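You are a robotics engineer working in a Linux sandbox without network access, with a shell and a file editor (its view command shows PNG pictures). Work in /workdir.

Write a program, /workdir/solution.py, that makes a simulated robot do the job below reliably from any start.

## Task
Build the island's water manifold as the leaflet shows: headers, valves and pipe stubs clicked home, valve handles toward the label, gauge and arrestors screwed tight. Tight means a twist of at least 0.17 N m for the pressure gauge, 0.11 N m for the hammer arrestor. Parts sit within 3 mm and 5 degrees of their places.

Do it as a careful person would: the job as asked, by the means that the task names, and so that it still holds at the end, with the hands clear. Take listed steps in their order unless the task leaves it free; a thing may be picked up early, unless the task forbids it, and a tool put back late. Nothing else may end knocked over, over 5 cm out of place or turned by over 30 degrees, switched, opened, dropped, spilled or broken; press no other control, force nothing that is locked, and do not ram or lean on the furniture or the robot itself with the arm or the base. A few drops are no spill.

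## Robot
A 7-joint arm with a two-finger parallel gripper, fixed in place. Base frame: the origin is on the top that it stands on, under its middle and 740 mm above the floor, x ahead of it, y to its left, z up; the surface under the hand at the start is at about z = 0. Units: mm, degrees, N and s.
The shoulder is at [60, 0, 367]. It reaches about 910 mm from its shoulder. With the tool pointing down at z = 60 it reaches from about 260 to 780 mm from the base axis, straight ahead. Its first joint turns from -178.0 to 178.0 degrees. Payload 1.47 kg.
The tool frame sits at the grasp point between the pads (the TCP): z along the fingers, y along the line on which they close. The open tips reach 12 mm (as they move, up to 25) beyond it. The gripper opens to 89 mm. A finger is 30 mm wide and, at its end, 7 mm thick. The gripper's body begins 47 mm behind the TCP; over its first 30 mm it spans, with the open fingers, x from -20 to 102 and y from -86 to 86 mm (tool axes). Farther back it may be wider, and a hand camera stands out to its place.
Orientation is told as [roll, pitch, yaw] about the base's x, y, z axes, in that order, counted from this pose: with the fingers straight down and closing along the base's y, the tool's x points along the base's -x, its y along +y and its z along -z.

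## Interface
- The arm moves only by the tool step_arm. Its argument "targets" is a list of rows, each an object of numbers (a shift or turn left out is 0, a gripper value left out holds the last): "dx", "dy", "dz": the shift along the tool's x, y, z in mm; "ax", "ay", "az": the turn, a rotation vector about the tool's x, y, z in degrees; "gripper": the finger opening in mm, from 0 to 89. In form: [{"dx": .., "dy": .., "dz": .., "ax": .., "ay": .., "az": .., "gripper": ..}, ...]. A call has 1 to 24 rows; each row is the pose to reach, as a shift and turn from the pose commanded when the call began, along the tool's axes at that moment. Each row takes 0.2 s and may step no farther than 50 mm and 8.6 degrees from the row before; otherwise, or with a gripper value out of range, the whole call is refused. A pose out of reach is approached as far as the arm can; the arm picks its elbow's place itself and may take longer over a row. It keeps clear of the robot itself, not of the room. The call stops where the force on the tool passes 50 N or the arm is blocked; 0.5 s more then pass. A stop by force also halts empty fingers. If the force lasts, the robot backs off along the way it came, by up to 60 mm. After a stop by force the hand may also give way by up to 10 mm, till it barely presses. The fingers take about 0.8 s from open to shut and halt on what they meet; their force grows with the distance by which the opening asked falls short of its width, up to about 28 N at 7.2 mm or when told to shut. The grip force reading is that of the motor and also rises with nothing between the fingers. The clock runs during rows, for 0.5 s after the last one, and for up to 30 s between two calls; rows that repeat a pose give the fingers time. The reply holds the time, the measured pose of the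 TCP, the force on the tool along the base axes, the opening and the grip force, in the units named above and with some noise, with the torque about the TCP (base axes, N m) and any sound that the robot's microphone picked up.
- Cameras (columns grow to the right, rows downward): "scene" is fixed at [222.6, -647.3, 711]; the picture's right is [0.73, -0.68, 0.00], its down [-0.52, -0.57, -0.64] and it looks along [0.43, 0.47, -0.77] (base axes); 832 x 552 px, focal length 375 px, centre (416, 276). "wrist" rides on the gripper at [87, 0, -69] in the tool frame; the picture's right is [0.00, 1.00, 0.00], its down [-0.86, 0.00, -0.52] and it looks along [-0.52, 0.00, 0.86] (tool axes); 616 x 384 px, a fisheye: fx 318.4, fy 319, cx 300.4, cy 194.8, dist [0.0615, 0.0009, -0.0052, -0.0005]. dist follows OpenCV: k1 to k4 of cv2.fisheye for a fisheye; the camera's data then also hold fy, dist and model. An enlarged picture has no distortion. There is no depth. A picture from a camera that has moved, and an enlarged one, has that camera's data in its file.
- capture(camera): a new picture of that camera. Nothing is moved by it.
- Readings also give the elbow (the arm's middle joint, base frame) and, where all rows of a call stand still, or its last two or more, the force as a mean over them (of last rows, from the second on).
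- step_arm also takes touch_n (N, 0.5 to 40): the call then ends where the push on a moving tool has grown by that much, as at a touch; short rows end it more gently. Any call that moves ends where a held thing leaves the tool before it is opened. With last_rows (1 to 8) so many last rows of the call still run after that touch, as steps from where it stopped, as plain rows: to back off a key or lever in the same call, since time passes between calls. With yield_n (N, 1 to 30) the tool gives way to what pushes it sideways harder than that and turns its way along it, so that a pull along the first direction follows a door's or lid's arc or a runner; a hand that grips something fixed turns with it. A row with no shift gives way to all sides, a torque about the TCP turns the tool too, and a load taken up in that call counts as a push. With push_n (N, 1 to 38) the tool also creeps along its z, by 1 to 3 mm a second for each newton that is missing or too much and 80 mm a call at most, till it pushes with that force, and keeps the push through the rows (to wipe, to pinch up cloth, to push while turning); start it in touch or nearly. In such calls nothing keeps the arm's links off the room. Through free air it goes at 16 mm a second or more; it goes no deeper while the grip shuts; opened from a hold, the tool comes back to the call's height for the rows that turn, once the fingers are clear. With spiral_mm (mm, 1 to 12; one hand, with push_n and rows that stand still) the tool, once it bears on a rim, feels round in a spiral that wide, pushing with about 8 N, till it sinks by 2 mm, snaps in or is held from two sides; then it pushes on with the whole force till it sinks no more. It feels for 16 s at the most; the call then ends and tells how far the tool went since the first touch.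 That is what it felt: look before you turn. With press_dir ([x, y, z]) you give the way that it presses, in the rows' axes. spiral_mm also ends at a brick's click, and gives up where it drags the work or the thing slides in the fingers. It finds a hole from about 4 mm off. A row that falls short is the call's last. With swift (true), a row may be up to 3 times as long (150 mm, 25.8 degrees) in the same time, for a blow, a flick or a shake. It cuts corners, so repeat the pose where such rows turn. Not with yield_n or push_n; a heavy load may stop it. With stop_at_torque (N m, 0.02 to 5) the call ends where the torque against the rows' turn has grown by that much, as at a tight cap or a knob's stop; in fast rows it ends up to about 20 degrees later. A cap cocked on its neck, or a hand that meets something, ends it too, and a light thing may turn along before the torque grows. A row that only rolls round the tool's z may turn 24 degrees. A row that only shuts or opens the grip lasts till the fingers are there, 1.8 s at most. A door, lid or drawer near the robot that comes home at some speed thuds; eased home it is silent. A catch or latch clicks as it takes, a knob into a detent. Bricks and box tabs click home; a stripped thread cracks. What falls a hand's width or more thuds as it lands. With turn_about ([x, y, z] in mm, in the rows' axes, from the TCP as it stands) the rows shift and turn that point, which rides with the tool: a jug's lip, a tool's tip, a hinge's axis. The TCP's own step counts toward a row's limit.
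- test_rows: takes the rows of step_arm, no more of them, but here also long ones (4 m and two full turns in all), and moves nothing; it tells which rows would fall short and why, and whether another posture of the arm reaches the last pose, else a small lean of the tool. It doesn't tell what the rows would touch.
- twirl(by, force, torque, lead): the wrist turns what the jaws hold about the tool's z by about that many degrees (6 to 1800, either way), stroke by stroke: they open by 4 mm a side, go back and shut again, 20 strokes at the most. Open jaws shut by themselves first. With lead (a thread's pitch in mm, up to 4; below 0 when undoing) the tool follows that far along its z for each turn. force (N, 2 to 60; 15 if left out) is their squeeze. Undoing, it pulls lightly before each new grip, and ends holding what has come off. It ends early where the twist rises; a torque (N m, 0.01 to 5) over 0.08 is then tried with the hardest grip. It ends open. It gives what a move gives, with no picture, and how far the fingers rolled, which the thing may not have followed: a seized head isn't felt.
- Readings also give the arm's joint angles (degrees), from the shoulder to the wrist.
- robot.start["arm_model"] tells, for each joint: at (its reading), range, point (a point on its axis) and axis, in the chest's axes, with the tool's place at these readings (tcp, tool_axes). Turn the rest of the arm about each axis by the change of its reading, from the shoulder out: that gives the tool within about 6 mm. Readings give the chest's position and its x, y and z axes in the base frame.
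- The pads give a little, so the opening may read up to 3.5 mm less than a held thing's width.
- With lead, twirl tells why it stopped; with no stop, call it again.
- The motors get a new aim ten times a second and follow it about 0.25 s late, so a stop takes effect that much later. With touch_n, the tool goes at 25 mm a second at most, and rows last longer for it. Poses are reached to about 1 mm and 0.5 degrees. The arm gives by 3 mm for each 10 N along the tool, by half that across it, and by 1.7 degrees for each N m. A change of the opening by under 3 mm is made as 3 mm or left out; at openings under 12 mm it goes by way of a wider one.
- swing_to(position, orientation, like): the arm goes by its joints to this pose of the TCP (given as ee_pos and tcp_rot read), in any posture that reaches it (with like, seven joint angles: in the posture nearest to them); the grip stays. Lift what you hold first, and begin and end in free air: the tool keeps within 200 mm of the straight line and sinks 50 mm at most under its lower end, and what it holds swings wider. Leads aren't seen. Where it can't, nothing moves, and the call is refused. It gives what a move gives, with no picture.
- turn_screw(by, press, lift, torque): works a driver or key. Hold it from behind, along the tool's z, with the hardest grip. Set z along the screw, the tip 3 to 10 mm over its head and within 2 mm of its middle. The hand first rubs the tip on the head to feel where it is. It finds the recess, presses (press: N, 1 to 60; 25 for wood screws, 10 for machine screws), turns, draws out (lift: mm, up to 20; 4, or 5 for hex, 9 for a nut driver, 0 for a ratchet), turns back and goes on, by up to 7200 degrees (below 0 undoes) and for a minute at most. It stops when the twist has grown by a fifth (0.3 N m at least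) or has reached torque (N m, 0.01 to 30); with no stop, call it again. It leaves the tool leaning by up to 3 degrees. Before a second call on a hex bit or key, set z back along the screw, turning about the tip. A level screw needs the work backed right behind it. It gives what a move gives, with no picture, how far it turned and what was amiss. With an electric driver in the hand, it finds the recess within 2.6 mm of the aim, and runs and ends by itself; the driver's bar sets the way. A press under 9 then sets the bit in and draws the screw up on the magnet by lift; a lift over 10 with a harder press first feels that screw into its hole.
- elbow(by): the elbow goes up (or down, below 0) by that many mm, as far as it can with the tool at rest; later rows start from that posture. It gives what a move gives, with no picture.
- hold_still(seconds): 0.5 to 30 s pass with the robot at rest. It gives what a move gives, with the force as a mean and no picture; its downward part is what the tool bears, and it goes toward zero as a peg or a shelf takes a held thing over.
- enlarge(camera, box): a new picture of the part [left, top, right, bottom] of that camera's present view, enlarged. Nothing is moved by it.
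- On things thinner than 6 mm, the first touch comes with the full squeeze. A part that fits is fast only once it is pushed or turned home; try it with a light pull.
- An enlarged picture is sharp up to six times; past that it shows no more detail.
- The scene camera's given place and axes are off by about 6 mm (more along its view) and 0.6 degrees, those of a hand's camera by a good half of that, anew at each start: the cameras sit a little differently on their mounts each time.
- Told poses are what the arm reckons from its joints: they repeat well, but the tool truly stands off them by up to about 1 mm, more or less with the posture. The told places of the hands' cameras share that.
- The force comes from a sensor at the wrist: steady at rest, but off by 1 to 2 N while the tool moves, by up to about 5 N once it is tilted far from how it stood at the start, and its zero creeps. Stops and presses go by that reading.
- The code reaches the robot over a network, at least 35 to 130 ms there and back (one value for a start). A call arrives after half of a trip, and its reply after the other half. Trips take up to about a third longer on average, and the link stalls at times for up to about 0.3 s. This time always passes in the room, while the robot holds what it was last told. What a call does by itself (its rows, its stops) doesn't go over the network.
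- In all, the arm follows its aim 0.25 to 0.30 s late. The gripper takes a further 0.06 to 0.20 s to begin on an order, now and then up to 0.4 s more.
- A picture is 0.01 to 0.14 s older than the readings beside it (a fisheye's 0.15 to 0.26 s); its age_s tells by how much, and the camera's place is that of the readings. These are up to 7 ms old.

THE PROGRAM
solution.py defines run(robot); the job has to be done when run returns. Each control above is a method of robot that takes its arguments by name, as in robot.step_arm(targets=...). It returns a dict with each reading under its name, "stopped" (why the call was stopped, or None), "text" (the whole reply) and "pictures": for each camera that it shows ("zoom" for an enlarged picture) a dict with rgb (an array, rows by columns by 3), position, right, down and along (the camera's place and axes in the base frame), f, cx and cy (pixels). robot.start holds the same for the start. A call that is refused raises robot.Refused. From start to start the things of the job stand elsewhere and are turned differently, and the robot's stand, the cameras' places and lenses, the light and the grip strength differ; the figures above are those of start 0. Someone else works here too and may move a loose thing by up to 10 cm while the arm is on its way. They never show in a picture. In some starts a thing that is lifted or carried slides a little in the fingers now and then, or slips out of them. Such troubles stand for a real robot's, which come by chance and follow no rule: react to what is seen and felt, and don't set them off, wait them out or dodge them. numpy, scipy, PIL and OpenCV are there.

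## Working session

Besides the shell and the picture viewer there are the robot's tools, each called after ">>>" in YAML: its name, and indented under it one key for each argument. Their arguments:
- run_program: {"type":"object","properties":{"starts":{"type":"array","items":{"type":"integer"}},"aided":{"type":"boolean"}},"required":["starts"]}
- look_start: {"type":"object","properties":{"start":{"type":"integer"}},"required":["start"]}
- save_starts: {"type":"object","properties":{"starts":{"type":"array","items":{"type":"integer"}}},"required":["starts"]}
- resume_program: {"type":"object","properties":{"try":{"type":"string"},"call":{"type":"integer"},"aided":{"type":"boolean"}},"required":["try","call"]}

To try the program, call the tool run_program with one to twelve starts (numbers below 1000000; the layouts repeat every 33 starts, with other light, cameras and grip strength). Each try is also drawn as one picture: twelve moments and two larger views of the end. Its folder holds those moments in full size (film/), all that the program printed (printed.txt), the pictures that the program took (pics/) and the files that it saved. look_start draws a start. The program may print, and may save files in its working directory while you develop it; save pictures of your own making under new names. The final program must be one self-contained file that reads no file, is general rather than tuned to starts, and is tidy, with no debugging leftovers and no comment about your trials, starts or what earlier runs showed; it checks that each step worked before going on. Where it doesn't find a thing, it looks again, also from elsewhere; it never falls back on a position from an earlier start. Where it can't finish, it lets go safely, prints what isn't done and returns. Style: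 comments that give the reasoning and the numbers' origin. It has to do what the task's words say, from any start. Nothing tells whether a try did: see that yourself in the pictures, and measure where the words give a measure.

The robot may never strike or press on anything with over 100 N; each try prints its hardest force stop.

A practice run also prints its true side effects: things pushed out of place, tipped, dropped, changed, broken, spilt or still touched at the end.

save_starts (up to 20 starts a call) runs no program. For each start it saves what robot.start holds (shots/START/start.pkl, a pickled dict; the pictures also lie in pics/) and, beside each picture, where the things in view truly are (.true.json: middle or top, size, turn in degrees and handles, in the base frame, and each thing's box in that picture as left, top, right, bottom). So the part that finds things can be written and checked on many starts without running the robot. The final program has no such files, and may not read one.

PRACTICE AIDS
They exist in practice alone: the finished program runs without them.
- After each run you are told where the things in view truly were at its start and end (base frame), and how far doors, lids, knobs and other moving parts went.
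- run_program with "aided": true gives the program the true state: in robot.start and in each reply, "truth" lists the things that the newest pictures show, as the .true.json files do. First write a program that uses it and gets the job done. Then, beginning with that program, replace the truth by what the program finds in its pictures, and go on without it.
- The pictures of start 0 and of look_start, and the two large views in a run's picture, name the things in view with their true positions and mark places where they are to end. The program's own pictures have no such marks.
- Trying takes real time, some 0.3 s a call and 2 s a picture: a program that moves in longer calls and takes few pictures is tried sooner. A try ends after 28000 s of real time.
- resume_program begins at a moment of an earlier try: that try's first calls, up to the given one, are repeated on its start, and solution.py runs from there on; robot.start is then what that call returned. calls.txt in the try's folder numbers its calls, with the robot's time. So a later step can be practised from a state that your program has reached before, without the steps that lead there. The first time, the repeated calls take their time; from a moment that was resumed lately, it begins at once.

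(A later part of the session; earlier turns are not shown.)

```bash
cd /workdir && cat src/35_search.py src/05_debug.py
```

```text
# ---------------------------------------------------------------------------------------------
# Finding things
# ---------------------------------------------------------------------------------------------

PAIRS = 64
BENCH = (680, 500)  # what lies farther than this from the board's middle is off the bench
# Support and likeness add up to 1.3 or more for a thing in plain view, and under 1 for look-alikes.
SURE, LIKELY = 1.25, 1.05


@functools.cache
def probes(kind, rest, lean):
    """Pairs of points, one on a material and one just off it, as a slanting look would see them.

    lean is the look's slope in quarters. Returns the materials' numbers and points in the kind's
    own frame: first all inner ones, then all outer ones.
    """
    look = inverse(kind.rests[rest]) @ frame((0, 0, 0), (lean[0] / 4, lean[1] / 4, -1), X)
    corners = carry(inverse(look), kind.corners)
    gap = max(3.5, kind.radius / 18)
    step = np.sqrt(np.ptp(corners[:, 0]) * np.ptp(corners[:, 1])) / 40
    low, high = corners.min(0) - gap - 3 * step, corners.max(0) + gap + 3 * step
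    grid = np.stack(np.meshgrid(np.arange(low[0], high[0], step), np.arange(low[1], high[1], step),
                                [low[2]], indexing="ij"), -1)[:, :, 0]
    depth, piece = first_hit([(kind.solids, inverse(look))], grid.reshape(-1, 3), Z[None])
    seen = np.array([solid.colour for solid in kind.solids] + [""])[piece].reshape(grid.shape[:2])
    groups = []
    for number, material in enumerate(MATERIALS):
        if (seen == material).sum() < 6:
            continue
        inset, nearest = distance_transform_edt(seen == material, return_indices=True)
        inner = np.argwhere((inset >= min(gap / 2 / step + 0.5, 0.7 * inset.max()))
                            & (inset <= 2 * gap / step))
        rim = nearest[:, inner[:, 0], inner[:, 1]].T
        outer = np.rint(rim + unit(rim - inner) * (gap / step - 0.5)).astype(int)
        keep = seen[tuple(outer.T)] != material
        level = depth.reshape(seen.shape)[tuple(inner.T)][:, None] * Z
        groups.append(np.column_stack([np.full(len(inner), number), grid[tuple(inner.T)] + level,
                                       grid[tuple(outer.T)] + level])[keep])
    # Small patches tell much for their size, so each material counts by the root of its area.
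    shares = np.concatenate([np.full(len(group), max(1, len(group)) ** -0.5) for group in groups])
    chosen = np.vstack(groups)[np.random.default_rng(0).choice(len(shares), PAIRS, p=shares / shares.sum())]
    return np.tile(chosen[:, 0].astype(int), 2), carry(look, np.vstack([chosen[:, 1:4], chosen[:, 4:]]))


def probe_pixels(view, kind, T):
    """The materials and pixels of the probes for a thing at this pose."""
    rest = int(np.argmax([R[2, :3] @ T[2, :3] for R in kind.rests]))
    ray = kind.rests[rest][:3, :3] @ T[:3, :3].T @ (T[:3, 3] - view.eye)
    lean = np.clip(np.rint(4 * ray[:2] / max(-ray[2], 1)), -6, 6)
    materials, points = probes(kind, rest, tuple(lean))
    return materials, view.pixels(carry(T, points))


def contrasts(maps, materials, pixels):
    """For each pair: how much more the inner pixel shows the material. NaN where one is hidden."""
    at = np.clip(np.rint(pixels).astype(int), 0, np.array(maps.shape[:0:-1]) - 1)
    values = maps[materials, at[..., 1], at[..., 0]]
    return np.clip(values[..., :PAIRS] - values[..., PAIRS:], 0, 1)


def likeness(views, kind, T):
    """How well (0 to 1) the views show the thing there, and how much of it the best one takes in."""
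    totals, weights, best = np.zeros(len(MATERIALS)), np.full(len(MATERIALS), 1e-9), 0.0
    for view in views:
        materials, pixels = probe_pixels(view, kind, T)
        values = contrasts(view.maps, materials, pixels)
        seen = np.isfinite(values)
        nearness = (400 / np.linalg.norm(T[:3, 3] - view.eye)) ** 4
        np.add.at(totals, materials[:PAIRS][seen], nearness * values[seen])
        np.add.at(weights, materials[:PAIRS][seen], nearness)
        best = max(best, seen.mean())
    # A look-alike mostly lacks one of the materials, so the weakest of the main ones counts extra.
    weakest = (totals / weights)[weights > 0.12 * weights.sum()].min()
    return 0.7 * totals.sum() / weights.sum() + 0.3 * weakest, best


def sweep(view, kind, rest, level, free):
    """Tries a resting thing at all free pixels and turns. Returns the best (score, pose) pairs."""
    R = kind.rests[rest]
    above = carry(R, kind.solids[0].middle) + 400 * Z
    key = kind.solids[first_hit([(kind.solids, R)], above, -Z[None])[1][0]]
    key = kind.solids[0] if key.colour == "plain" else key
    anchor = carry(R, key.middle)
    size = kind.radius * view.focal[0] / view.eye[2]  # in pixels
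    stride = max(2, int(size / 28))
    shown = view.maps[MATERIALS.index(key.colour)]
    shown = np.nan_to_num(shown, nan=np.nanmedian(shown))
    if key.colour in ("white", "black"):
        shown = shown - cv2.blur(shown, (int(4 * size),) * 2)
    free = free & (cv2.dilate(shown, np.ones((5, 5))) > 0.4)  # spread over glare and print
    seeds = np.argwhere(free[::stride, ::stride])[:, ::-1] * stride
    step = np.clip(500 / kind.radius, 4, 12)
    yaws = [0] if kind.round and abs(R[2, 2]) > 0.99 else np.arange(0, 360, step)
    turned = [turn(Z, yaw) @ shifted(R, -anchor) for yaw in yaws]
    tiles = seeds // (20 * min(stride, 3)) @ [1, 1000]
    found = []
    for tile in np.unique(tiles):
        own = seeds[tiles == tile]
        place = view.on_level(own.mean(0), level + anchor[2])
        materials, pixels = zip(*[probe_pixels(view, kind, shifted(T, place)) for T in turned])
        values = contrasts(view.maps, np.array(materials), pixels + (own - own.mean(0))[:, None, None])
        scores = np.nan_to_num(values, nan=0.2).mean(-1)
        places = view.on_level(own, level + anchor[2])
        for _ in range(2):
            seed, yaw = np.unravel_index(scores.argmax(), scores.shape)
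            found.append((scores[seed, yaw], shifted(turned[yaw], places[seed])))
            scores[np.linalg.norm(places - places[seed], axis=1) < 20] = 0
    return [entry for entry in found if entry[0] > 0.27]


def resting_freedoms(kind, T, slack=1.0):
    """A thing slides and turns freely on its surface; slack lets it lean or lie higher."""
    middle = T[:3, 3]
    lean = slack * 60 / kind.radius
    freedoms = [(X, None, 10), (Y, None, 10), (Z, None, slack * 40 / kind.radius), (Z, middle, 10),
                (X, middle, lean), (Y, middle, lean)]
    return freedoms + ([(T[:3, 2], middle, 8 * slack)] if kind.name == "valve" else [])


class Thing:
    """A thing that has been seen. Once built in, it is no longer free to be anywhere else."""

    def __init__(self, kind, T, built=False):
        self.kind, self.pose, self.built = kind, T, built
        self.clicked, self.presses, self.mishaps = False, 0, 0

    @property
    def body(self):
        return self.kind.solids, self.pose

    @property
    def place(self):
        return self.pose[:3, 3]

    @property
    def points(self):
        return carry(self.pose, self.kind.points)

    def gap(self, points):
        """How far each point lies outside the thing."""
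        own = carry(inverse(self.pose), points)
        return np.min([solid.outside(own) for solid in self.kind.solids], axis=0)


def neighbours(things, kind, T):
    """The bodies that are near enough to hide a part of a thing at this pose."""
    return [thing.body for thing in things
            if np.linalg.norm(thing.place - T[:3, 3]) < thing.kind.radius + kind.radius + 60
            or thing.kind is LEAFLET]


def overlap(one, other):
    """Whether a piece of one lies in the other. Stubs do stand in their holder."""
    cores = carry(one.pose, [solid.middle for solid in one.kind.solids])
    return other.gap(cores).min() < 1 and (one.kind.name, other.kind) != ("stub", PIPE_HOLDER)


def alike(kind, A, B):
    """Whether two poses show the same thing lying the same way."""
    here, there = (carry(T, [solid.middle for solid in kind.solids]) for T in (A, B))
    apart = np.linalg.norm(here[:, None] - there, axis=2).min(1).max()
    return apart < max(10, kind.radius / 8) and abs(abs(A[2, 2]) - abs(B[2, 2])) < 0.3


def best_views(views, kind, T, count):
    def worth(view):
        return likeness([view], kind, T)[1] ** 2 * view.focal[0] / np.linalg.norm(T[:3, 3] - view.eye)
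    return sorted(views, key=worth, reverse=True)[:count]


def possible(kind, T, known):
    """Whether a thing can lie there: on the bench, and a stub at its holder's height only in that holder."""
    def own(other_kind):
        return [np.abs(carry(inverse(thing.pose), T[:3, 3])[:2]) for thing in known if thing.kind is other_kind]

    raised = kind.name == "stub" and abs(T[2, 3] - kind.rests[0][2, 3]) < 4
    return (all((place < BENCH).all() for place in own(BOARD))
            and all((place < (125, 25)).all() for place in own(PIPE_HOLDER) if raised))


def locate(views, kind, known, wanted, least=LIKELY, phantoms=()):
    """Finds up to so many more things of this kind. The views have the known ones struck out.

    Phantoms are things that a close look has not borne out; a find like them counts for less.
    """
    boards = [thing for thing in known if thing.kind is BOARD]
    checked = []

    def check(rests):
        candidates = []
        if kind is LEAFLET and boards:
            # It is too large and too printed for the sweep to be sure of; it faces the work.
            candidates = [(1, boards[0].pose @ pose((x, y, -BOARD_TOP)) @ turn(Z, yaw)) for x, y, yaw in
                          itertools.product(range(-120, 121, 20), range(150, 311, 20), range(-20, 21, 4))]
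        for view in views:
            on_board = view.covered([board.body for board in boards])
            for rest in rests:
                candidates += sweep(view, kind, rest, 0, view.unexplained & ~on_board)
                candidates += sweep(view, kind, rest, BOARD_TOP, view.unexplained & on_board)
        candidates = [entry for entry in candidates if possible(kind, entry[1], known)]
        candidates.sort(key=lambda entry: -entry[0] - likeness(views, kind, entry[1])[0])
        tried = []
        for _, T in candidates:
            if any(overlap(Thing(kind, T), thing) for thing in known) or any(alike(kind, T, old) for old in tried):
                continue
            fitted, met = fit(best_views(views, kind, T, 3), kind.solids, T, resting_freedoms(kind, T),
                              max(6, kind.radius / 12), neighbours(known, kind, T))
            tried.append(T)
            doubt = 0.12 * sum(phantom.kind is kind and alike(kind, fitted, phantom.pose) for phantom in phantoms)
            checked.append((met + likeness(views, kind, fitted)[0] - doubt, Thing(kind, fitted)))
            note(kind, "candidate", fitted[:3, 3], fitted[:3, 2], round(met, 2), round(checked[-1][0] - met, 2))  #DBG
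            if len(tried) >= (wanted + 2 if len(best(SURE)) == wanted else 3 * wanted + 6):
                break

    def best(least):
        chosen = []
        for merit, thing in sorted(checked, key=lambda entry: -entry[0]):
            if merit > least and not any(overlap(thing, other) for other in chosen):
                chosen.append(thing)
        return chosen[:wanted]

    check(range(kind.usual))
    if len(best(LIKELY)) < wanted and len(kind.rests) > kind.usual:
        check(range(kind.usual, len(kind.rests)))
    found = best(least)
    for view in views:
        view.strike_out(found)
    return found


def in_view(view, thing, others):
    """The share of a thing that a view takes in, with nothing else in front of it."""
    points = thing.points[::len(thing.kind.points) // 80]
    depths = np.linalg.norm(points - view.eye, axis=1)
    nearer = first_hit(others + view.hiders, view.eye, unit(points - view.eye))[0] < depths - 2
    return (view.shows(view.pixels(points)) & ~nearer).mean()


def at_rest(kind, T, level):
    """The pose nearest to T in which the thing rests on a surface at this height."""
    def unlike(rest):
        tipped = abs(rest[2, 2] - T[2, 2]) if kind.round else angle_between(rest[2, :3], T[2, :3]) / 57
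        return tipped + abs(level + rest[2, 3] - T[2, 3]) / 100

    rest = min(kind.rests + [rest @ END_OVER_END for rest in kind.rests if kind.two_ended], key=unlike)
    lengthwise = 2 if abs(rest[2, 2]) < 0.9 else 0
    yaw = azimuth(T[:3, lengthwise]) - azimuth(rest[:3, lengthwise])
    return pose((*T[:2, 3], level)) @ turn(Z, yaw) @ rest


def refit(views, thing, others, level):
    """A loose thing's pose and support: resting on this level, unless it clearly leans on something."""
    kind = thing.kind
    T = at_rest(kind, thing.pose, level)
    flat, flat_met = fit(views, kind.solids, T, resting_freedoms(kind, T, 0.5), 7, others)
    if flat_met > 0.62 and abs(T[2, 3] - thing.place[2]) < 3:
        return flat, flat_met
    tipped, met = fit(views, kind.solids, thing.pose, resting_freedoms(kind, thing.pose, 4), 7, others)
    possible = carry(tipped, kind.corners)[:, 2].min() > level - 2
    return (tipped, met) if possible and met > flat_met + 0.15 else (flat, flat_met)


def rim_length(views, solids, T, others, lenient=False):
    """How much of the outline the views show. Unlike the share, it doesn't favour a pose that hides much."""
    return sum(Outline(view, solids, T, others, lenient).search(1.5).matched(T) for view in views)


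def refit_built(views, kind, T, others):
    """The pose and support of a part that should be at T, in its seat."""
    middle = T[:3, 3]
    freedoms = [(X, None, 2), (Y, None, 2), (Z, None, 2), (X, middle, 1), (Y, middle, 1), (Z, middle, 0.3)]
    if kind.name == "header":
        # One that has missed its clips lies on their lips, somewhat along them.
        fits = [fit(views, kind.solids, T @ pose(shift), freedoms, 6, others) for shift in ((0, 0, 0), (-7, 0, 6), (7, 0, 6))]
        return max(fits, key=lambda entry: entry[1])
    if kind.name != "valve":
        return fit(views, kind.solids, T, freedoms, 6, others)
    # The handle is small beside the body, and may point anywhere, so it is sought by itself.
    body, handle = kind.solids[:3], kind.solids[3:]
    fitted, met = fit(views, body, T, freedoms, 6, others + [(handle, T)])
    others = others + [(body, fitted)]
    fitted = max((fitted @ turn(Z, spin) for spin in range(-180, 180, 5)),
                 key=lambda turned: rim_length(views, handle, turned, others, True))
    freedoms = [(fitted[:3, 2], fitted[:3, 3], 5), (X, None, 1), (Y, None, 1), (Z, None, 1)]
    fitted, handle_met = fit(views, handle, fitted, freedoms, 2, others, True)
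    return fitted, min(met, handle_met + 0.1)  # its thin stem hardly shows


def refit_held(views, kind, T, width, others):
    """The pose of a part in the fingers that should be at T, or None if it can't be made out.

    Between the pads it can slide, tip about the closing line, and roll about its own axis. The
    first view is the wrist's, which looks along the plane of these moves and hardly sees depth.
    """
    across, closing, along = views[0].carrier[:3, :3].T
    pads = carry(views[0].carrier, Z * (fingertip(width) - 8))
    lengthwise = 0 if kind.name == "header" else 2

    def attempt(start, slack):
        freedoms = [(across, None, slack), (along, None, slack), (closing, None, 0.5),
                    (closing, pads, 1.5 * slack), (across, pads, 0.3), (along, pads, 0.3)]
        rolling = [] if kind.round else [(start[:3, lengthwise], start[:3, 3], slack)]
        fitted, share = fit(views, kind.solids, start, freedoms + rolling, 2.5 * slack, others, LEN)
        return rim_length(views, kind.solids, fitted, others, LEN), share, fitted

    length, share, fitted = attempt(T, 1)
    note("  hold", kind, "still", length, share, off(T, fitted))  #DBG
    if share < GOOD:
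        starts = [turn(closing, tip, pads) @ shifted(T, T[:3, lengthwise] * slide)
                  for tip, slide in itertools.product((0, -12, 12, -26, 26), (0, -8, 8))]
        slid = max((attempt(start, 3) for start in starts), key=lambda entry: entry[0])
        note("  hold", kind, "slid", *slid[:2], off(T, slid[2]))  #DBG
        if slid[0] > GAIN * length:
            length, share, fitted = slid
    if share < 0.4:
        return None
    # The pictures and the plan of the grasp are each good to about 0.7 mm.
    moved = np.linalg.norm(carry(fitted, kind.corners) - carry(T, kind.corners), axis=1).mean()
    return blend(T, fitted, 0.5 + 0.5 * ramp(moved, 1.5, 3.5))


LEN, GOOD, GAIN = True, 0.72, 1.2
def bench_grey(pictures):
    """The camera's colour cast, from the grey bench that fills most of the pictures' middles."""
    rgb = np.vstack([cv2.blur(np.float32(rgb), (5, 5))[60:-60:4, 120:-120:4].reshape(-1, 3)
                     for rgb in pictures])
    rgb = rgb[(rgb.min(1) > 35) & (rgb.max(1) < 235)]
    tints = rgb / rgb.mean(1, keepdims=True)
    grey = np.ones(3)
    for spread in (0.4, 0.25, 0.15, 0.1):
        grey = np.median(tints[np.ptp(tints / grey, axis=1) < spread], axis=0)
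    return grey
import numpy as np, pickle, time, traceback, os, resource  #DBG
_LOG = {}  #DBG
np.set_printoptions(precision=1, suppress=True, linewidth=200)  #DBG
def note(*a, to="log.txt"):  #DBG
    if to not in _LOG: _LOG[to] = open(to, "w")  #DBG
    print(*[f"{x:.2f}" if isinstance(x, float) else str(x) for x in a], file=_LOG[to], flush=True)  #DBG
_N = [0, None, None, None]  #DBG
def trace(arm, control, k, r, aim):  #DBG
    o = {a: b for a, b in k.items() if a not in ("targets", "position", "orientation", "like", "seconds", "press_dir")}  #DBG
    x = {a: str(b)[:90] for a, b in r.items() if b and (a in ("stopped", "heard") or a.startswith("out of"))}  #DBG
    note(r["t"], control, len(k.get("targets", "")) or "", o or "", arm.tool[:3, 3], "e", (arm.tool - aim)[:3, 3], "F", arm.force, "M", (arm.torque * 100).round(), "w", arm.width, "q", arm.joints.round().astype(int), x or "", to="trace.txt")  #DBG
    if x: note("   !", r["t"], control, o or "", x)  #DBG
    _N[0] = r["t"]  #DBG
def off(A, B):  #DBG
    return f"d={B[:3, 3] - A[:3, 3]} r={rotation_vector(B @ inverse(A))}"  #DBG
def record(tag, arm, views, kind, T, others, fitted, met):  #DBG
    number = lambda solids: next(i for i, k in enumerate(KINDS) if k.solids is solids)  #DBG
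    pickle.dump(dict(tag=tag, t=_N[0], cams={c.name: (c.mount, c.grey) for c in (arm.wrist, arm.scene)}, kind=KINDS.index(kind), T=T, fitted=fitted, met=met, others=[(number(s), P) for s, P in others], width=arm.width, truth=_N[2], drift=_N[3], tool=arm.tool,  #DBG
                     views=[(np.array(v.picture["position"]), np.array(v.picture["along"]), v.picture["f"], int(v.picture["rgb"][::16, ::16].sum()), v.carrier, v.state) for v in views]), open("fits.pkl", "ab"))  #DBG
def guarded(f):  #DBG
    def g(robot):  #DBG
        try: (resumed if os.path.exists("/workdir/RESUME") else f)(robot)  #DBG
        except Exception: note(traceback.format_exc()); print("CRASH", traceback.format_exc()[-300:])  #DBG
        note("END t", _N[0], "cpu", time.process_time(), "MB", resource.getrusage(0).ru_maxrss // 1024)  #DBG
    return g  #DBG
def resumed(robot):  #DBG
    path, script = open("/workdir/RESUME").read().split("\n", 1)  #DBG
    class Again:  #DBG
        start = dict(robot.hold_still(seconds=0.5), pictures={c: robot.capture(camera=c)["pictures"][c] for c in ("wrist", "scene")})  #DBG
        def __getattr__(self, name): return getattr(robot, name)  #DBG
    d, job = pickle.load(open(path, "rb")), Job(Again())  #DBG
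    for c in (job.arm.wrist, job.arm.scene): c.mount, c.grey = d["cams"][c.name]  #DBG
    for i, T, built, clicked in d["things"]: job.things.append(Thing(KINDS[i], T, built)); job.things[-1].clicked = clicked  #DBG
    job.traces, steps = d["traces"], leaflet_steps(job.things[0])  #DBG
    seats = [s for qs in steps for q in qs for s in q]  #DBG
    for s, (part, done) in zip(seats, d["seats"]): s.part, s.done = part and job.things[part], done  #DBG
    exec(script, dict(globals(), job=job, steps=steps, seats=seats, arm=job.arm))  #DBG
```

```bash
cd /workdir && cat src/45_grasps.py src/50_planning.py
```

```text
# ---------------------------------------------------------------------------------------------
# Grasps
# ---------------------------------------------------------------------------------------------

class Grasp:
    """The tool's pose in a thing's frame, the width that it closes on, and how poor a hold it is."""

    def __init__(self, T, width, cost):
        self.pose, self.width, self.cost = T, width, cost


# Holds on round parts: the tool's slant from the part's axis, the height of the fingertips'
# middle on that axis, and a cost. A lying part has to be stood up, so its best holds slant by
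# 50 to 60 degrees: the hand then clears both the bench and the header. On a valve the fingers
# stay on the cuff, over the handle.
HOLDS = {
    "valve": (26.3, [(0, 12, 0), (25, 15, 0.3), (40, 18, 0.8), (50, 19.5, 0.3), (60, 21, 0), (70, 22.5, 0.3),
                     (90, 23.5, 0.5)]),
    "stub": (16, [(0, 27, 0), (20, 25, 0.2), (35, 22, 0.4), (50, 18, 0.6), (60, 12, 0.8), (90, 0, 1)]),
    "arrestor": (25, [(0, 29, 0), (25, 26, 0.2), (40, 12, 0.5), (50, 5, 0), (50, 22, 0.4), (60, 8, 0.1),
                      (60, 24, 0.5), (60, -10, 0.5), (70, 10, 0.5), (90, 5, 0.5), (90, 28, 1), (90, -12, 1),
                      (115, 8, 1), (130, 8, 1), (180, -14, 1)]),
    "gauge": (50.8, [(0, 13, 0), (20, 11, 0.1), (35, 10, 0.2), (50, 10, 0.4), (65, 11, 0.7), (90, 12, 1),
                     (120, 12, 0.5), (130, 11, 0.5), (150, 10, 0.5), (180, 8, 0.5)]),
}


def slanted(slant, height, depth, width, flip):
    """A hold on a cylinder about z, from its +x side; the tips' middle is depth past the axis."""
    tip = turn(Y, slant) @ frame((0, 0, 0), -Z, flip * X)
    return pose((-depth, 0, height)) @ tip @ pose(-Z * fingertip(width))


def round_grasps(kind, T):
    """Holds from all sides of a round part; of one that lies, only those from above."""
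    width, holds = HOLDS[kind.name]
    ends = (UPRIGHT, END_OVER_END) if kind.two_ended else (UPRIGHT,)
    holds = list(itertools.product(ends, holds, (1, -1)))
    if abs(T[2, 2]) > 0.9:
        return [Grasp(end @ turn(Z, side) @ slanted(slant, height, 1.5 if slant % 180 else 0, width, flip), width, cost)
                for end, (slant, height, cost), flip in holds for side in range(0, 360 if slant % 180 else 180, 18)]
    found = []

    def add(end, side, hold, width, cost, spare):
        """Draws the hold back, by spare at most, till the fingers stay 2.2 mm over the bench."""
        turned = end @ turn(Z, azimuth((T @ end)[2, :3]) + side)
        tips = np.vstack([solid.corners for opening in (width, width + 8) for solid in finger_shapes(opening)])
        back = max(0, 2.2 - carry(T @ turned @ hold, tips)[:, 2].min()) / (T @ turned)[2, 0]
        if back < spare:
            found.append(Grasp(turned @ pose(X * back) @ hold, width, cost + 2 * ramp(back / spare, 0.5, 1)))

    for (end, (slant, height, cost), flip), side in itertools.product(holds, (0, -10, 10, -20, 20, -30, 30)):
        # The lower corner of a tip, 15 mm from its middle, has to pass the axis by 2 mm.
        spare = 2 + 15 * abs(np.cos(np.radians(slant)))
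        add(end, side, slanted(slant, height, 4, width, flip), width, cost + abs(side) / 30, spare)
    if kind.name == "valve":
        # One that lies along a wall, or far out, can still be taken by its two ends.
        for side, aside, flip in itertools.product(range(-48, 49, 8), (0, -7, 7, -13, 13), (1, -1)):
            hold = frame((fingertip(60) - 8, aside, 0), -X, flip * Y)
            add(UPRIGHT, side, hold, 60, 1 + abs(aside) / 15 + abs(side) / 60, 14)
    return found


@functools.cache
def header_grasps(kind):
    """Holds on the tube. Its weight and its two clips both have their middle near x = 5."""
    found = []
    for x, roll, pitch, flip in itertools.product(
            (5, -6, -18, 18, 30, 41, 55, -35), (0, -20, 20, -38, 38, -52, 52, -62, 62, -75, 75, -90, 90),
            (0, -20, 20, -35, 35), (1, -1)):
        hold = turn(X, roll) @ turn(Y, -90) @ slanted(90 + pitch, -x, 6 if roll % 90 == 0 else 3, 28.4, flip)
        # The camera can't make out what comes nearer than 45 mm.
        near = np.linalg.norm(kind.points - carry(hold, CAMERA[:3, 3]), axis=1).min()
        found.append(Grasp(hold, 28.4, abs(x - 5) / 30 + abs(pitch) / 40 + abs(roll) / 50 + ramp(near, 45, 25)))
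    return found


def grasps(thing):
    """The grasps of a thing that come from above, the firmest first.

    After mishaps with the thing their order is stirred, so that a poor grasp is not tried for ever.
    """
    kind, T = thing.kind, thing.pose
    found, stir = [], np.random.default_rng(thing.mishaps)
    for grasp in header_grasps(kind) if kind.name == "header" else round_grasps(kind, T):
        tilt = angle_between((T @ grasp.pose)[:3, 2], -Z)
        if tilt < 62:
            cost = grasp.cost + ramp(tilt, 42, 62) + min(thing.mishaps, 2) * stir.random()
            found.append(Grasp(grasp.pose, grasp.width, cost))
    return sorted(found, key=lambda grasp: grasp.cost)

# ---------------------------------------------------------------------------------------------
# Planning
# ---------------------------------------------------------------------------------------------

LIFT = 70  # straight moves to and from a thing are this long
SIDE_LIMIT = 700  # the bench ends 600 mm each side of the board; a wall and a next bench follow
DEAD_END = 20  # a cost above that of any transfer that leads to the goal
STAND_POINTS = np.vstack([solid.surface(9) for solid in STAND])
# The arm as balls: (frame of forward(), centre, radius).
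ARM_BALLS = [(1, (0, 0, 0), 72), (1, (-70, 0, 70), 60), (1, (-77, 0, 150), 55), (1, (-77, 0, 230), 55),
             (2, (0, 0, 0), 62), (2, (-76, 0, 0), 58), (2, (-76, 0, 45), 46)]
# The two ends of the shoulder's housing, and how near to them the robot lets the last five balls come.
HOUSING, HOUSING_ROOM = np.array([(0, 80, 0), (0, -65, 0)]), np.array([128, 128, 128, 82, 82])


@functools.cache
def hand_points(width, coarse=False):
    """Points on the fingers, and on the rest of the hand, in the tool frame."""
    shapes = finger_shapes(width)
    return (np.vstack([solid.surface(9 if coarse else 3) for solid in shapes[:4]]),
            np.vstack([solid.surface(18 if coarse else 9) for solid in shapes[4:] + HAND_BODY]))


@functools.cache
def own_tree(kind):
    return cKDTree(kind.points)


def leaves_room(thing, stance):
    """Whether the hand is clear of the thing's other parts, at this stance and on its way there."""
    for out in (0, 10, 20, 30, 40):
        own = inverse(thing.pose) @ shifted(stance.tool, stance.way * out)
        for points, room in zip(hand_points(stance.opening), (1.5, 5)):
            if own_tree(thing.kind).query(carry(own, points), distance_upper_bound=room)[0].min() < room:
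                return False
    return True


class Stance:
    """A pose of the tool at a thing, with the opening, the way out and the posture at its end."""

    def __init__(self, tool, opening, way, joints, cost):
        self.tool, self.opening, self.way, self.joints, self.cost = tool, opening, way, joints, cost

    @property
    def above(self):
        return shifted(self.tool, self.way * LIFT)


class Space:
    """What the robot has to keep clear of: the things, its own stand, the bench and the sides."""

    def __init__(self, things, floor=0):
        self.things, self.floor = things, floor
        self.board = next((thing.pose for thing in things if thing.kind is BOARD), None)
        self.tree = cKDTree(np.vstack([STAND_POINTS] + [thing.points for thing in things]))
        self.known = {}

    def gaps(self, points, limit):
        """Each point's distance from all but the bench, up to the limit."""
        gaps = np.minimum(self.tree.query(points, distance_upper_bound=limit)[0], limit)
        if self.board is not None:
            gaps = np.minimum(gaps, SIDE_LIMIT - np.abs((points - self.board[:3, 3]) @ self.board[:3, 0]))
        return gaps

    def arm_gaps(self, joints, held):
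        """For rows of joint angles: the arm's distance from all else, and from these points of the hand."""
        frames = forward(joints)
        centres = np.stack([frames[k, :, :3, :3] @ centre + frames[k, :, :3, 3] for k, centre, _ in ARM_BALLS], 1)
        radii = np.array([radius for _, _, radius in ARM_BALLS])
        gaps = (np.minimum(self.gaps(centres, 130), centres[..., 2] - self.floor) - radii).min(1)
        upper_arm = SHOULDER + np.linspace(0, 1, 5)[:, None] * (frames[1, :, None, :3, 3] - SHOULDER)
        links = np.concatenate([upper_arm, centres[:, 1:4]], 1) - frames[0, :, None, :3, 3]
        own = cKDTree(held).query(links @ frames[0, :, :3, :3])[0].min(1) - 58
        ends = SHOULDER + HOUSING @ about(2, -np.radians(np.atleast_2d(joints)[:, 0]))
        housing = np.linalg.norm(centres[:, None, 2:] - ends[:, :, None], axis=3) - HOUSING_ROOM
        return np.min([gaps, own, housing.min((1, 2))], axis=0)

    def efforts(self, joints, width):
        """For rows of joint angles: the cost of their strain and of lack of room; inf if they won't do."""
        gaps = self.arm_gaps(joints, hand_points(width, True)[1]) if len(joints) else np.zeros(0)
        return np.where(allowed(joints) & (gaps > 5), strain(joints) + 2 * ramp(gaps, 30, 5) ** 2, np.inf)

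    def way_in(self, options, efforts, above, width):
        """Of postures at a thing, the cheapest that follows on from one at the pose above. Its cost and that one."""
        higher = postures(above) if np.isfinite(efforts).any() else []
        if len(higher):
            apart = np.abs(higher[:, None] - options).max(2)
            costs = np.maximum(self.efforts(higher, width), efforts[apart.argmin(1)]) + apart.min(1) / 100
            costs[apart.min(1) > 45] = np.inf
            return costs.min(), higher[costs.argmin()]
        return np.inf, None

    def hand_cost(self, T, width, way):
        """0 where the hand has ample room all the way out from this pose, inf where it has none."""
        fingers, body = (carry(T, points) for points in hand_points(width))
        if fingers[:, 2].min() < 1.2 or body[:, 2].min() < 6:
            return np.inf
        finger_gap, body_gap = 4.5, 16
        for out in (0, 12, 30, 50, LIFT):
            finger_gap = min(finger_gap, self.gaps(fingers + out * way, finger_gap).min())
            body_gap = min(body_gap, self.gaps(body + out * way, body_gap).min())
            if finger_gap < 1.5 or body_gap < 5:
                return np.inf
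        return 2 * ramp(finger_gap, 4.5, 1.5) ** 2 + 2 * ramp(body_gap, 16, 5) ** 2

    def stance(self, T, width):
        """How the hand can close on, or let go of, something this wide at T; None if it can't."""
        key = (width, T.round(1).tobytes())
            self.known[key] = None
            way = unit(Z - T[:3, 1] * T[2, 1])  # as near to straight up as the fingers allow
            tight, wide = round(width + 6), round(width + 11)
            # Wide fingers forgive more, but only the tight ones show that nothing else lies between.
            if self.hand_cost(T, tight, way) < np.inf:
                cost, opening = min((self.hand_cost(T, wide, way), wide), (self.hand_cost(T, tight, way), tight))
                options = postures(T)
                effort, joints = self.way_in(options, self.efforts(options, opening), shifted(T, way * LIFT), opening)
                if effort < np.inf:
                    self.known[key] = Stance(T, opening, way, joints, cost + effort)

    def put(self, grasp, goals, joints=None):
        """The best (cost, goal, stance) for a thing in this grasp, of (cost, pose) goals; or None."""
        best = None
        for cost, goal in sorted(goals, key=lambda entry: entry[0]):
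            if best and cost >= best[0] - 0.3:
                break
            T = goal @ grasp.pose
            stance = self.stance(T, grasp.width) if T[2, 2] < -0.25 else None
            if stance:
                # Turning the wrist over needs a high, wide swing, which is best done empty-handed.
                swing = 0 if joints is None else np.abs(stance.joints - joints)[2:6].max() / 120
                if not best or cost + stance.cost + swing < best[0]:
                    best = (cost + stance.cost + swing, goal, stance)
        return best

    def transfer(self, thing, goals, first=False):
        """The best (cost, grasp, stance, goal) that takes a thing to a goal in one go, or None."""
        best = None
        for grasp in grasps(thing):
            if best and (first or grasp.cost > best[0] - 0.5):
                break
            if not any((goal @ grasp.pose)[2, 2] < -0.25 for _, goal in goals):
                continue
            pick = self.stance(thing.pose @ grasp.pose, grasp.width)
            if pick and (not best or grasp.cost + pick.cost < best[0] - 0.3) and leaves_room(thing, pick):
                put = self.put(grasp, goals, pick.joints)
                if put and (not best or grasp.cost + pick.cost + put[0] < best[0]):
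                    best = (grasp.cost + pick.cost + put[0], grasp, pick, put[1])
        return best

    def pressing(self, point, opening, tilts, mishaps):
        """The stance for the fingertips on a point, at one of these (tilt, cost) pairs; or None."""
        best, stir = (np.inf, None), np.random.default_rng(mishaps)
        for tilt, cost in tilts:
            for side, roll in itertools.product(range(0, 360 if tilt else 1, 60), range(0, 360, 30)):
                tip = pose(point) @ turn(heading(side), tilt) @ frame((0, 0, 0), -Z, heading(roll))
                own = cost + min(mishaps, 2) * 2 * stir.random()
                stance = self.stance(tip @ pose(-Z * fingertip(opening)), opening - 6) if own < best[0] else None
                if stance and own + stance.cost < best[0]:
                    best = (own + stance.cost, stance)
        return best[1]

    def stroke(self, T, width):
        """For screwing in what the tool holds at T: (start pose, posture above it, angle) or None."""
        opening = round(width + 10)
        turned = {spin: T @ turn(Z, spin) for spin in range(0, 360, 15)}
        costs = {spin: self.hand_cost(turned[spin], opening, Z) for spin in turned}
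        best = None
        for first, angle in itertools.product(turned, (150, 120, 90, 60, 30)):
            cost = max(costs[(first + spin) % 360] for spin in range(0, angle + 1, 15)) + (150 - angle) / 40
            if cost >= (best[0] if best else np.inf):
                continue
            options = postures(turned[first])
            efforts = np.max([self.efforts(options + np.eye(7)[6] * angle * share, opening)
                              for share in (0, 0.5, 1)], axis=0)
            effort, above = self.way_in(options, efforts, shifted(turned[first], Z * 45), opening)
            if cost + effort < (best[0] if best else np.inf):
                best = (cost + effort, turned[first], above, angle)
        return best and best[1:]

    def swivel(self, thing, angle):
        """For turning a built-in valve about z by a grip on its cuff: the stance, or None."""
        best = (np.inf, None)
        for grasp in grasps(thing):
            if grasp.cost > best[0] - 0.5:
                break
            stances = []
            for spin in np.linspace(0, angle, int(abs(angle) / 8) + 2):
                stances.append(self.stance(turn(Z, spin, thing.place) @ thing.pose @ grasp.pose, grasp.width))
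                if not stances[-1] or np.abs(stances[-1].joints - stances[0].joints).max() > 60 + abs(angle):
                    break
            else:
                cost = grasp.cost + max(stance.cost for stance in stances)
                if cost < best[0] and leaves_room(thing, stances[0]):
                    best = (cost, stances[0])
        return best[1]

    def free_spots(self, near):
        """The six best places on the bench to set something down: roomy, in easy reach, near."""
        grid = np.stack(np.meshgrid(np.arange(-470, 471, 30), np.arange(-240, 301, 30), [0]), -1)
        spots = carry(self.board, grid.reshape(-1, 3)) * (1, 1, 0)
        room = cKDTree(self.tree.data[:, :2]).query(spots[:, :2])[0]
        reach = np.linalg.norm((spots - SHOULDER)[:, :2], axis=1)
        worth = (np.minimum(room, 160) - np.maximum(np.abs(reach - 440) - 100, 0)
                 - 0.05 * np.linalg.norm(spots - near, axis=1))
        chosen = []
        for _ in range(6):
            chosen.append(spots[worth.argmax()])
            worth[np.linalg.norm(spots - chosen[-1], axis=1) < 110] = -np.inf
        return chosen

    def perches(self, kind, spot):
        """The poses in which a thing has room to be set down at a spot."""
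        poses = [pose(spot) @ turn(Z, yaw) @ rest for rest in kind.perches for yaw in range(0, 360, 30)]
        return [T for T in poses if self.gaps(carry(T, kind.points), 25).min() == 25]

    def layover(self, thing, goals):
        """The best transfer to a spot on the bench, from which the thing can go on to the goals.

        Returns it with the (cost, pose) pairs of that spot, or None. Where no spot leads on, the
        cost is over DEAD_END and the choice is left to chance: another one may lead on from there.
        """
        kind, best, stir = thing.kind, None, np.random.default_rng(thing.mishaps)
        for spot in self.free_spots(thing.place):
            places = []
            for T in self.perches(kind, spot):
                onward = self.transfer(Thing(kind, T), goals, first=True) if goals else (0,)
                places.append((onward[0] if onward else DEAD_END + 5 * stir.random(), T))
                if onward and kind.name == "header" and T[2, 2] > 0.9:
                    # Let go short of upright, it drops onto its feet; it would stay leaning at 37 degrees.
                    places += [(onward[0] + abs(lean) / 20, pose(spot) @ kind.resting(pose(rotation=T[:3, :3]) @ turn(X, lean)))
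                               for lean in (-22, -14, 14, 22)]
            plan = self.transfer(thing, places)
            if plan and (not best or plan[0] < best[0][0]):
                best = plan, places
            if best and best[0][0] < 7:
                break
        return best

    def way_out(self, thing, tool, width):
        """The shifts that bring a held thing out from under the plate, if it lies there."""
        points = thing.points

        def roofed(shift, heights):
            return any(PLATE.outside(points + shift + Z * height).min() < 3 for height in heights)

        if not roofed(0, range(0, 105, 15)):
            return []
        hand = carry(tool, np.vstack(hand_points(round(width), True)))
        options = []
        for lift, length, bearing in itertools.product((26, 12, 2), (25, 50, 90, 140), range(0, 360, 30)):
            slide = Z * lift + heading(bearing) * length
            if roofed(0, [lift]) or roofed(slide - heading(bearing) * 8, range(0, 105, 15)):
                continue
            path = [slide - heading(bearing) * length * share for share in (0.7, 0.35, 0)]
            if min(self.gaps(hand + shift, 5).min() for shift in path) == 5 and len(postures(shifted(tool, slide))):
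                brushed = sum((self.gaps(points + shift, 3) < 3).sum() for shift in path)
                options.append((length + 5 * brushed - lift, lift, tuple(slide)))
        return [Z * min(options)[1], np.array(min(options)[2])] if options else None

    def route(self, start, end, width, load):
        """Joint angles to pass through from start to end, with these points of a held thing."""
        held = np.vstack(hand_points(round(width), True) + (load,))

        def gaps(joints):
            tools = forward(joints)[0]
            points = held @ tools[:, :3, :3].transpose(0, 2, 1) + tools[:, None, :3, 3]
            hand = np.minimum(self.gaps(points, 40), points[..., 2] - self.floor).min(1)
            return np.minimum(hand, self.arm_gaps(joints, held) + 15)

        @functools.cache
        def risk(a, b):
            steps = np.linspace(a, b, int(np.abs(np.subtract(a, b)).max() / 3) + 2)
            room = gaps(steps)
            return 60 * (ramp(room, 40, 10) ** 2).sum() if room.min() > least else np.inf

        def ways_up(joints):
            """From a posture: as it is, or straight up; and from there with the elbow drawn high."""
            ways = [[joints]]
            for height in (70, 150, 240):
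                above = nearest_posture(shifted(forward(joints)[0, 0], Z * height), ways[-1][-1], 20)
                if above is not None:
                    above[1] = max(above[1], -32)
                    ways += [ways[-1] + [above]] if allowed(above[None])[0] else []
            for way, share in itertools.product(ways[::2], (0.4, 1)):
                high = way[-1].copy()
                high[[1, 3]] += share * ((np.clip(high[1], -30, -15), 105) - high[[1, 3]])
                high[5] -= (high - way[-1])[[1, 3]].sum() * np.cos(np.radians(high[4]))
                ways += [way + [high]] if allowed(high[None])[0] else []
            return ways

        def length(path):
            return np.abs(np.diff(path, axis=0)).max(1).sum() + 20 * len(path)

        least = min(12, gaps(np.array([start, end])).min() - 3)
        best, chosen = np.inf, None
        for path in sorted((out + back[::-1] for out in ways_up(start) for back in ways_up(end)), key=length):
            if length(path) > best:
                break
            cost = length(path) + sum(risk(tuple(a), tuple(b)) for a, b in itertools.pairwise(path))
            if cost < best:
                best, chosen = cost, path[1:]
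        return chosen

    def lookout(self, point, distance, joints, bearing=None, roll=None):
        """A posture from which the wrist camera sees the point: from above, or from this bearing."""
        hiders = [(STAND, np.eye(4))] + [thing.body for thing in self.things if thing.kind is LEAFLET]
        options = []
        for slant, side in [(0, 0)] + list(itertools.product((18, 35), range(0, 360, 45))):
            back = Z * np.cos(np.radians(slant)) + heading(side) * np.sin(np.radians(slant))
            wanted = Z if bearing is None else unit(Z + 0.55 * heading(bearing))
            eye = point + back * distance
            if first_hit(hiders, eye, -back[None])[0][0] < distance - 20:
                continue
            for turned in range(0, 360, 45):
                T = frame(eye, -back, heading(turned)) @ inverse(CAMERA)
                found = postures(T, np.arange(-168.0, 169, 4))
                if len(found):
                    costs = strain(found) + np.abs(found - joints).max(1) / 150
                    twist = 0 if roll is None else angle_between(heading(turned), heading(roll)) / 30
                    options.append((costs.min() + angle_between(back, wanted) / 12 + twist, found[costs.argmin()]))
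        hand = np.vstack(hand_points(89, True))
        for _, option in sorted(options, key=lambda entry: entry[0]):
            points = carry(forward(option)[0, 0], hand)
            if min(self.gaps(points, 30).min(), points[:, 2].min() - self.floor, self.arm_gaps(option, hand)[0] + 10) > 25:
                return option
        return None
```

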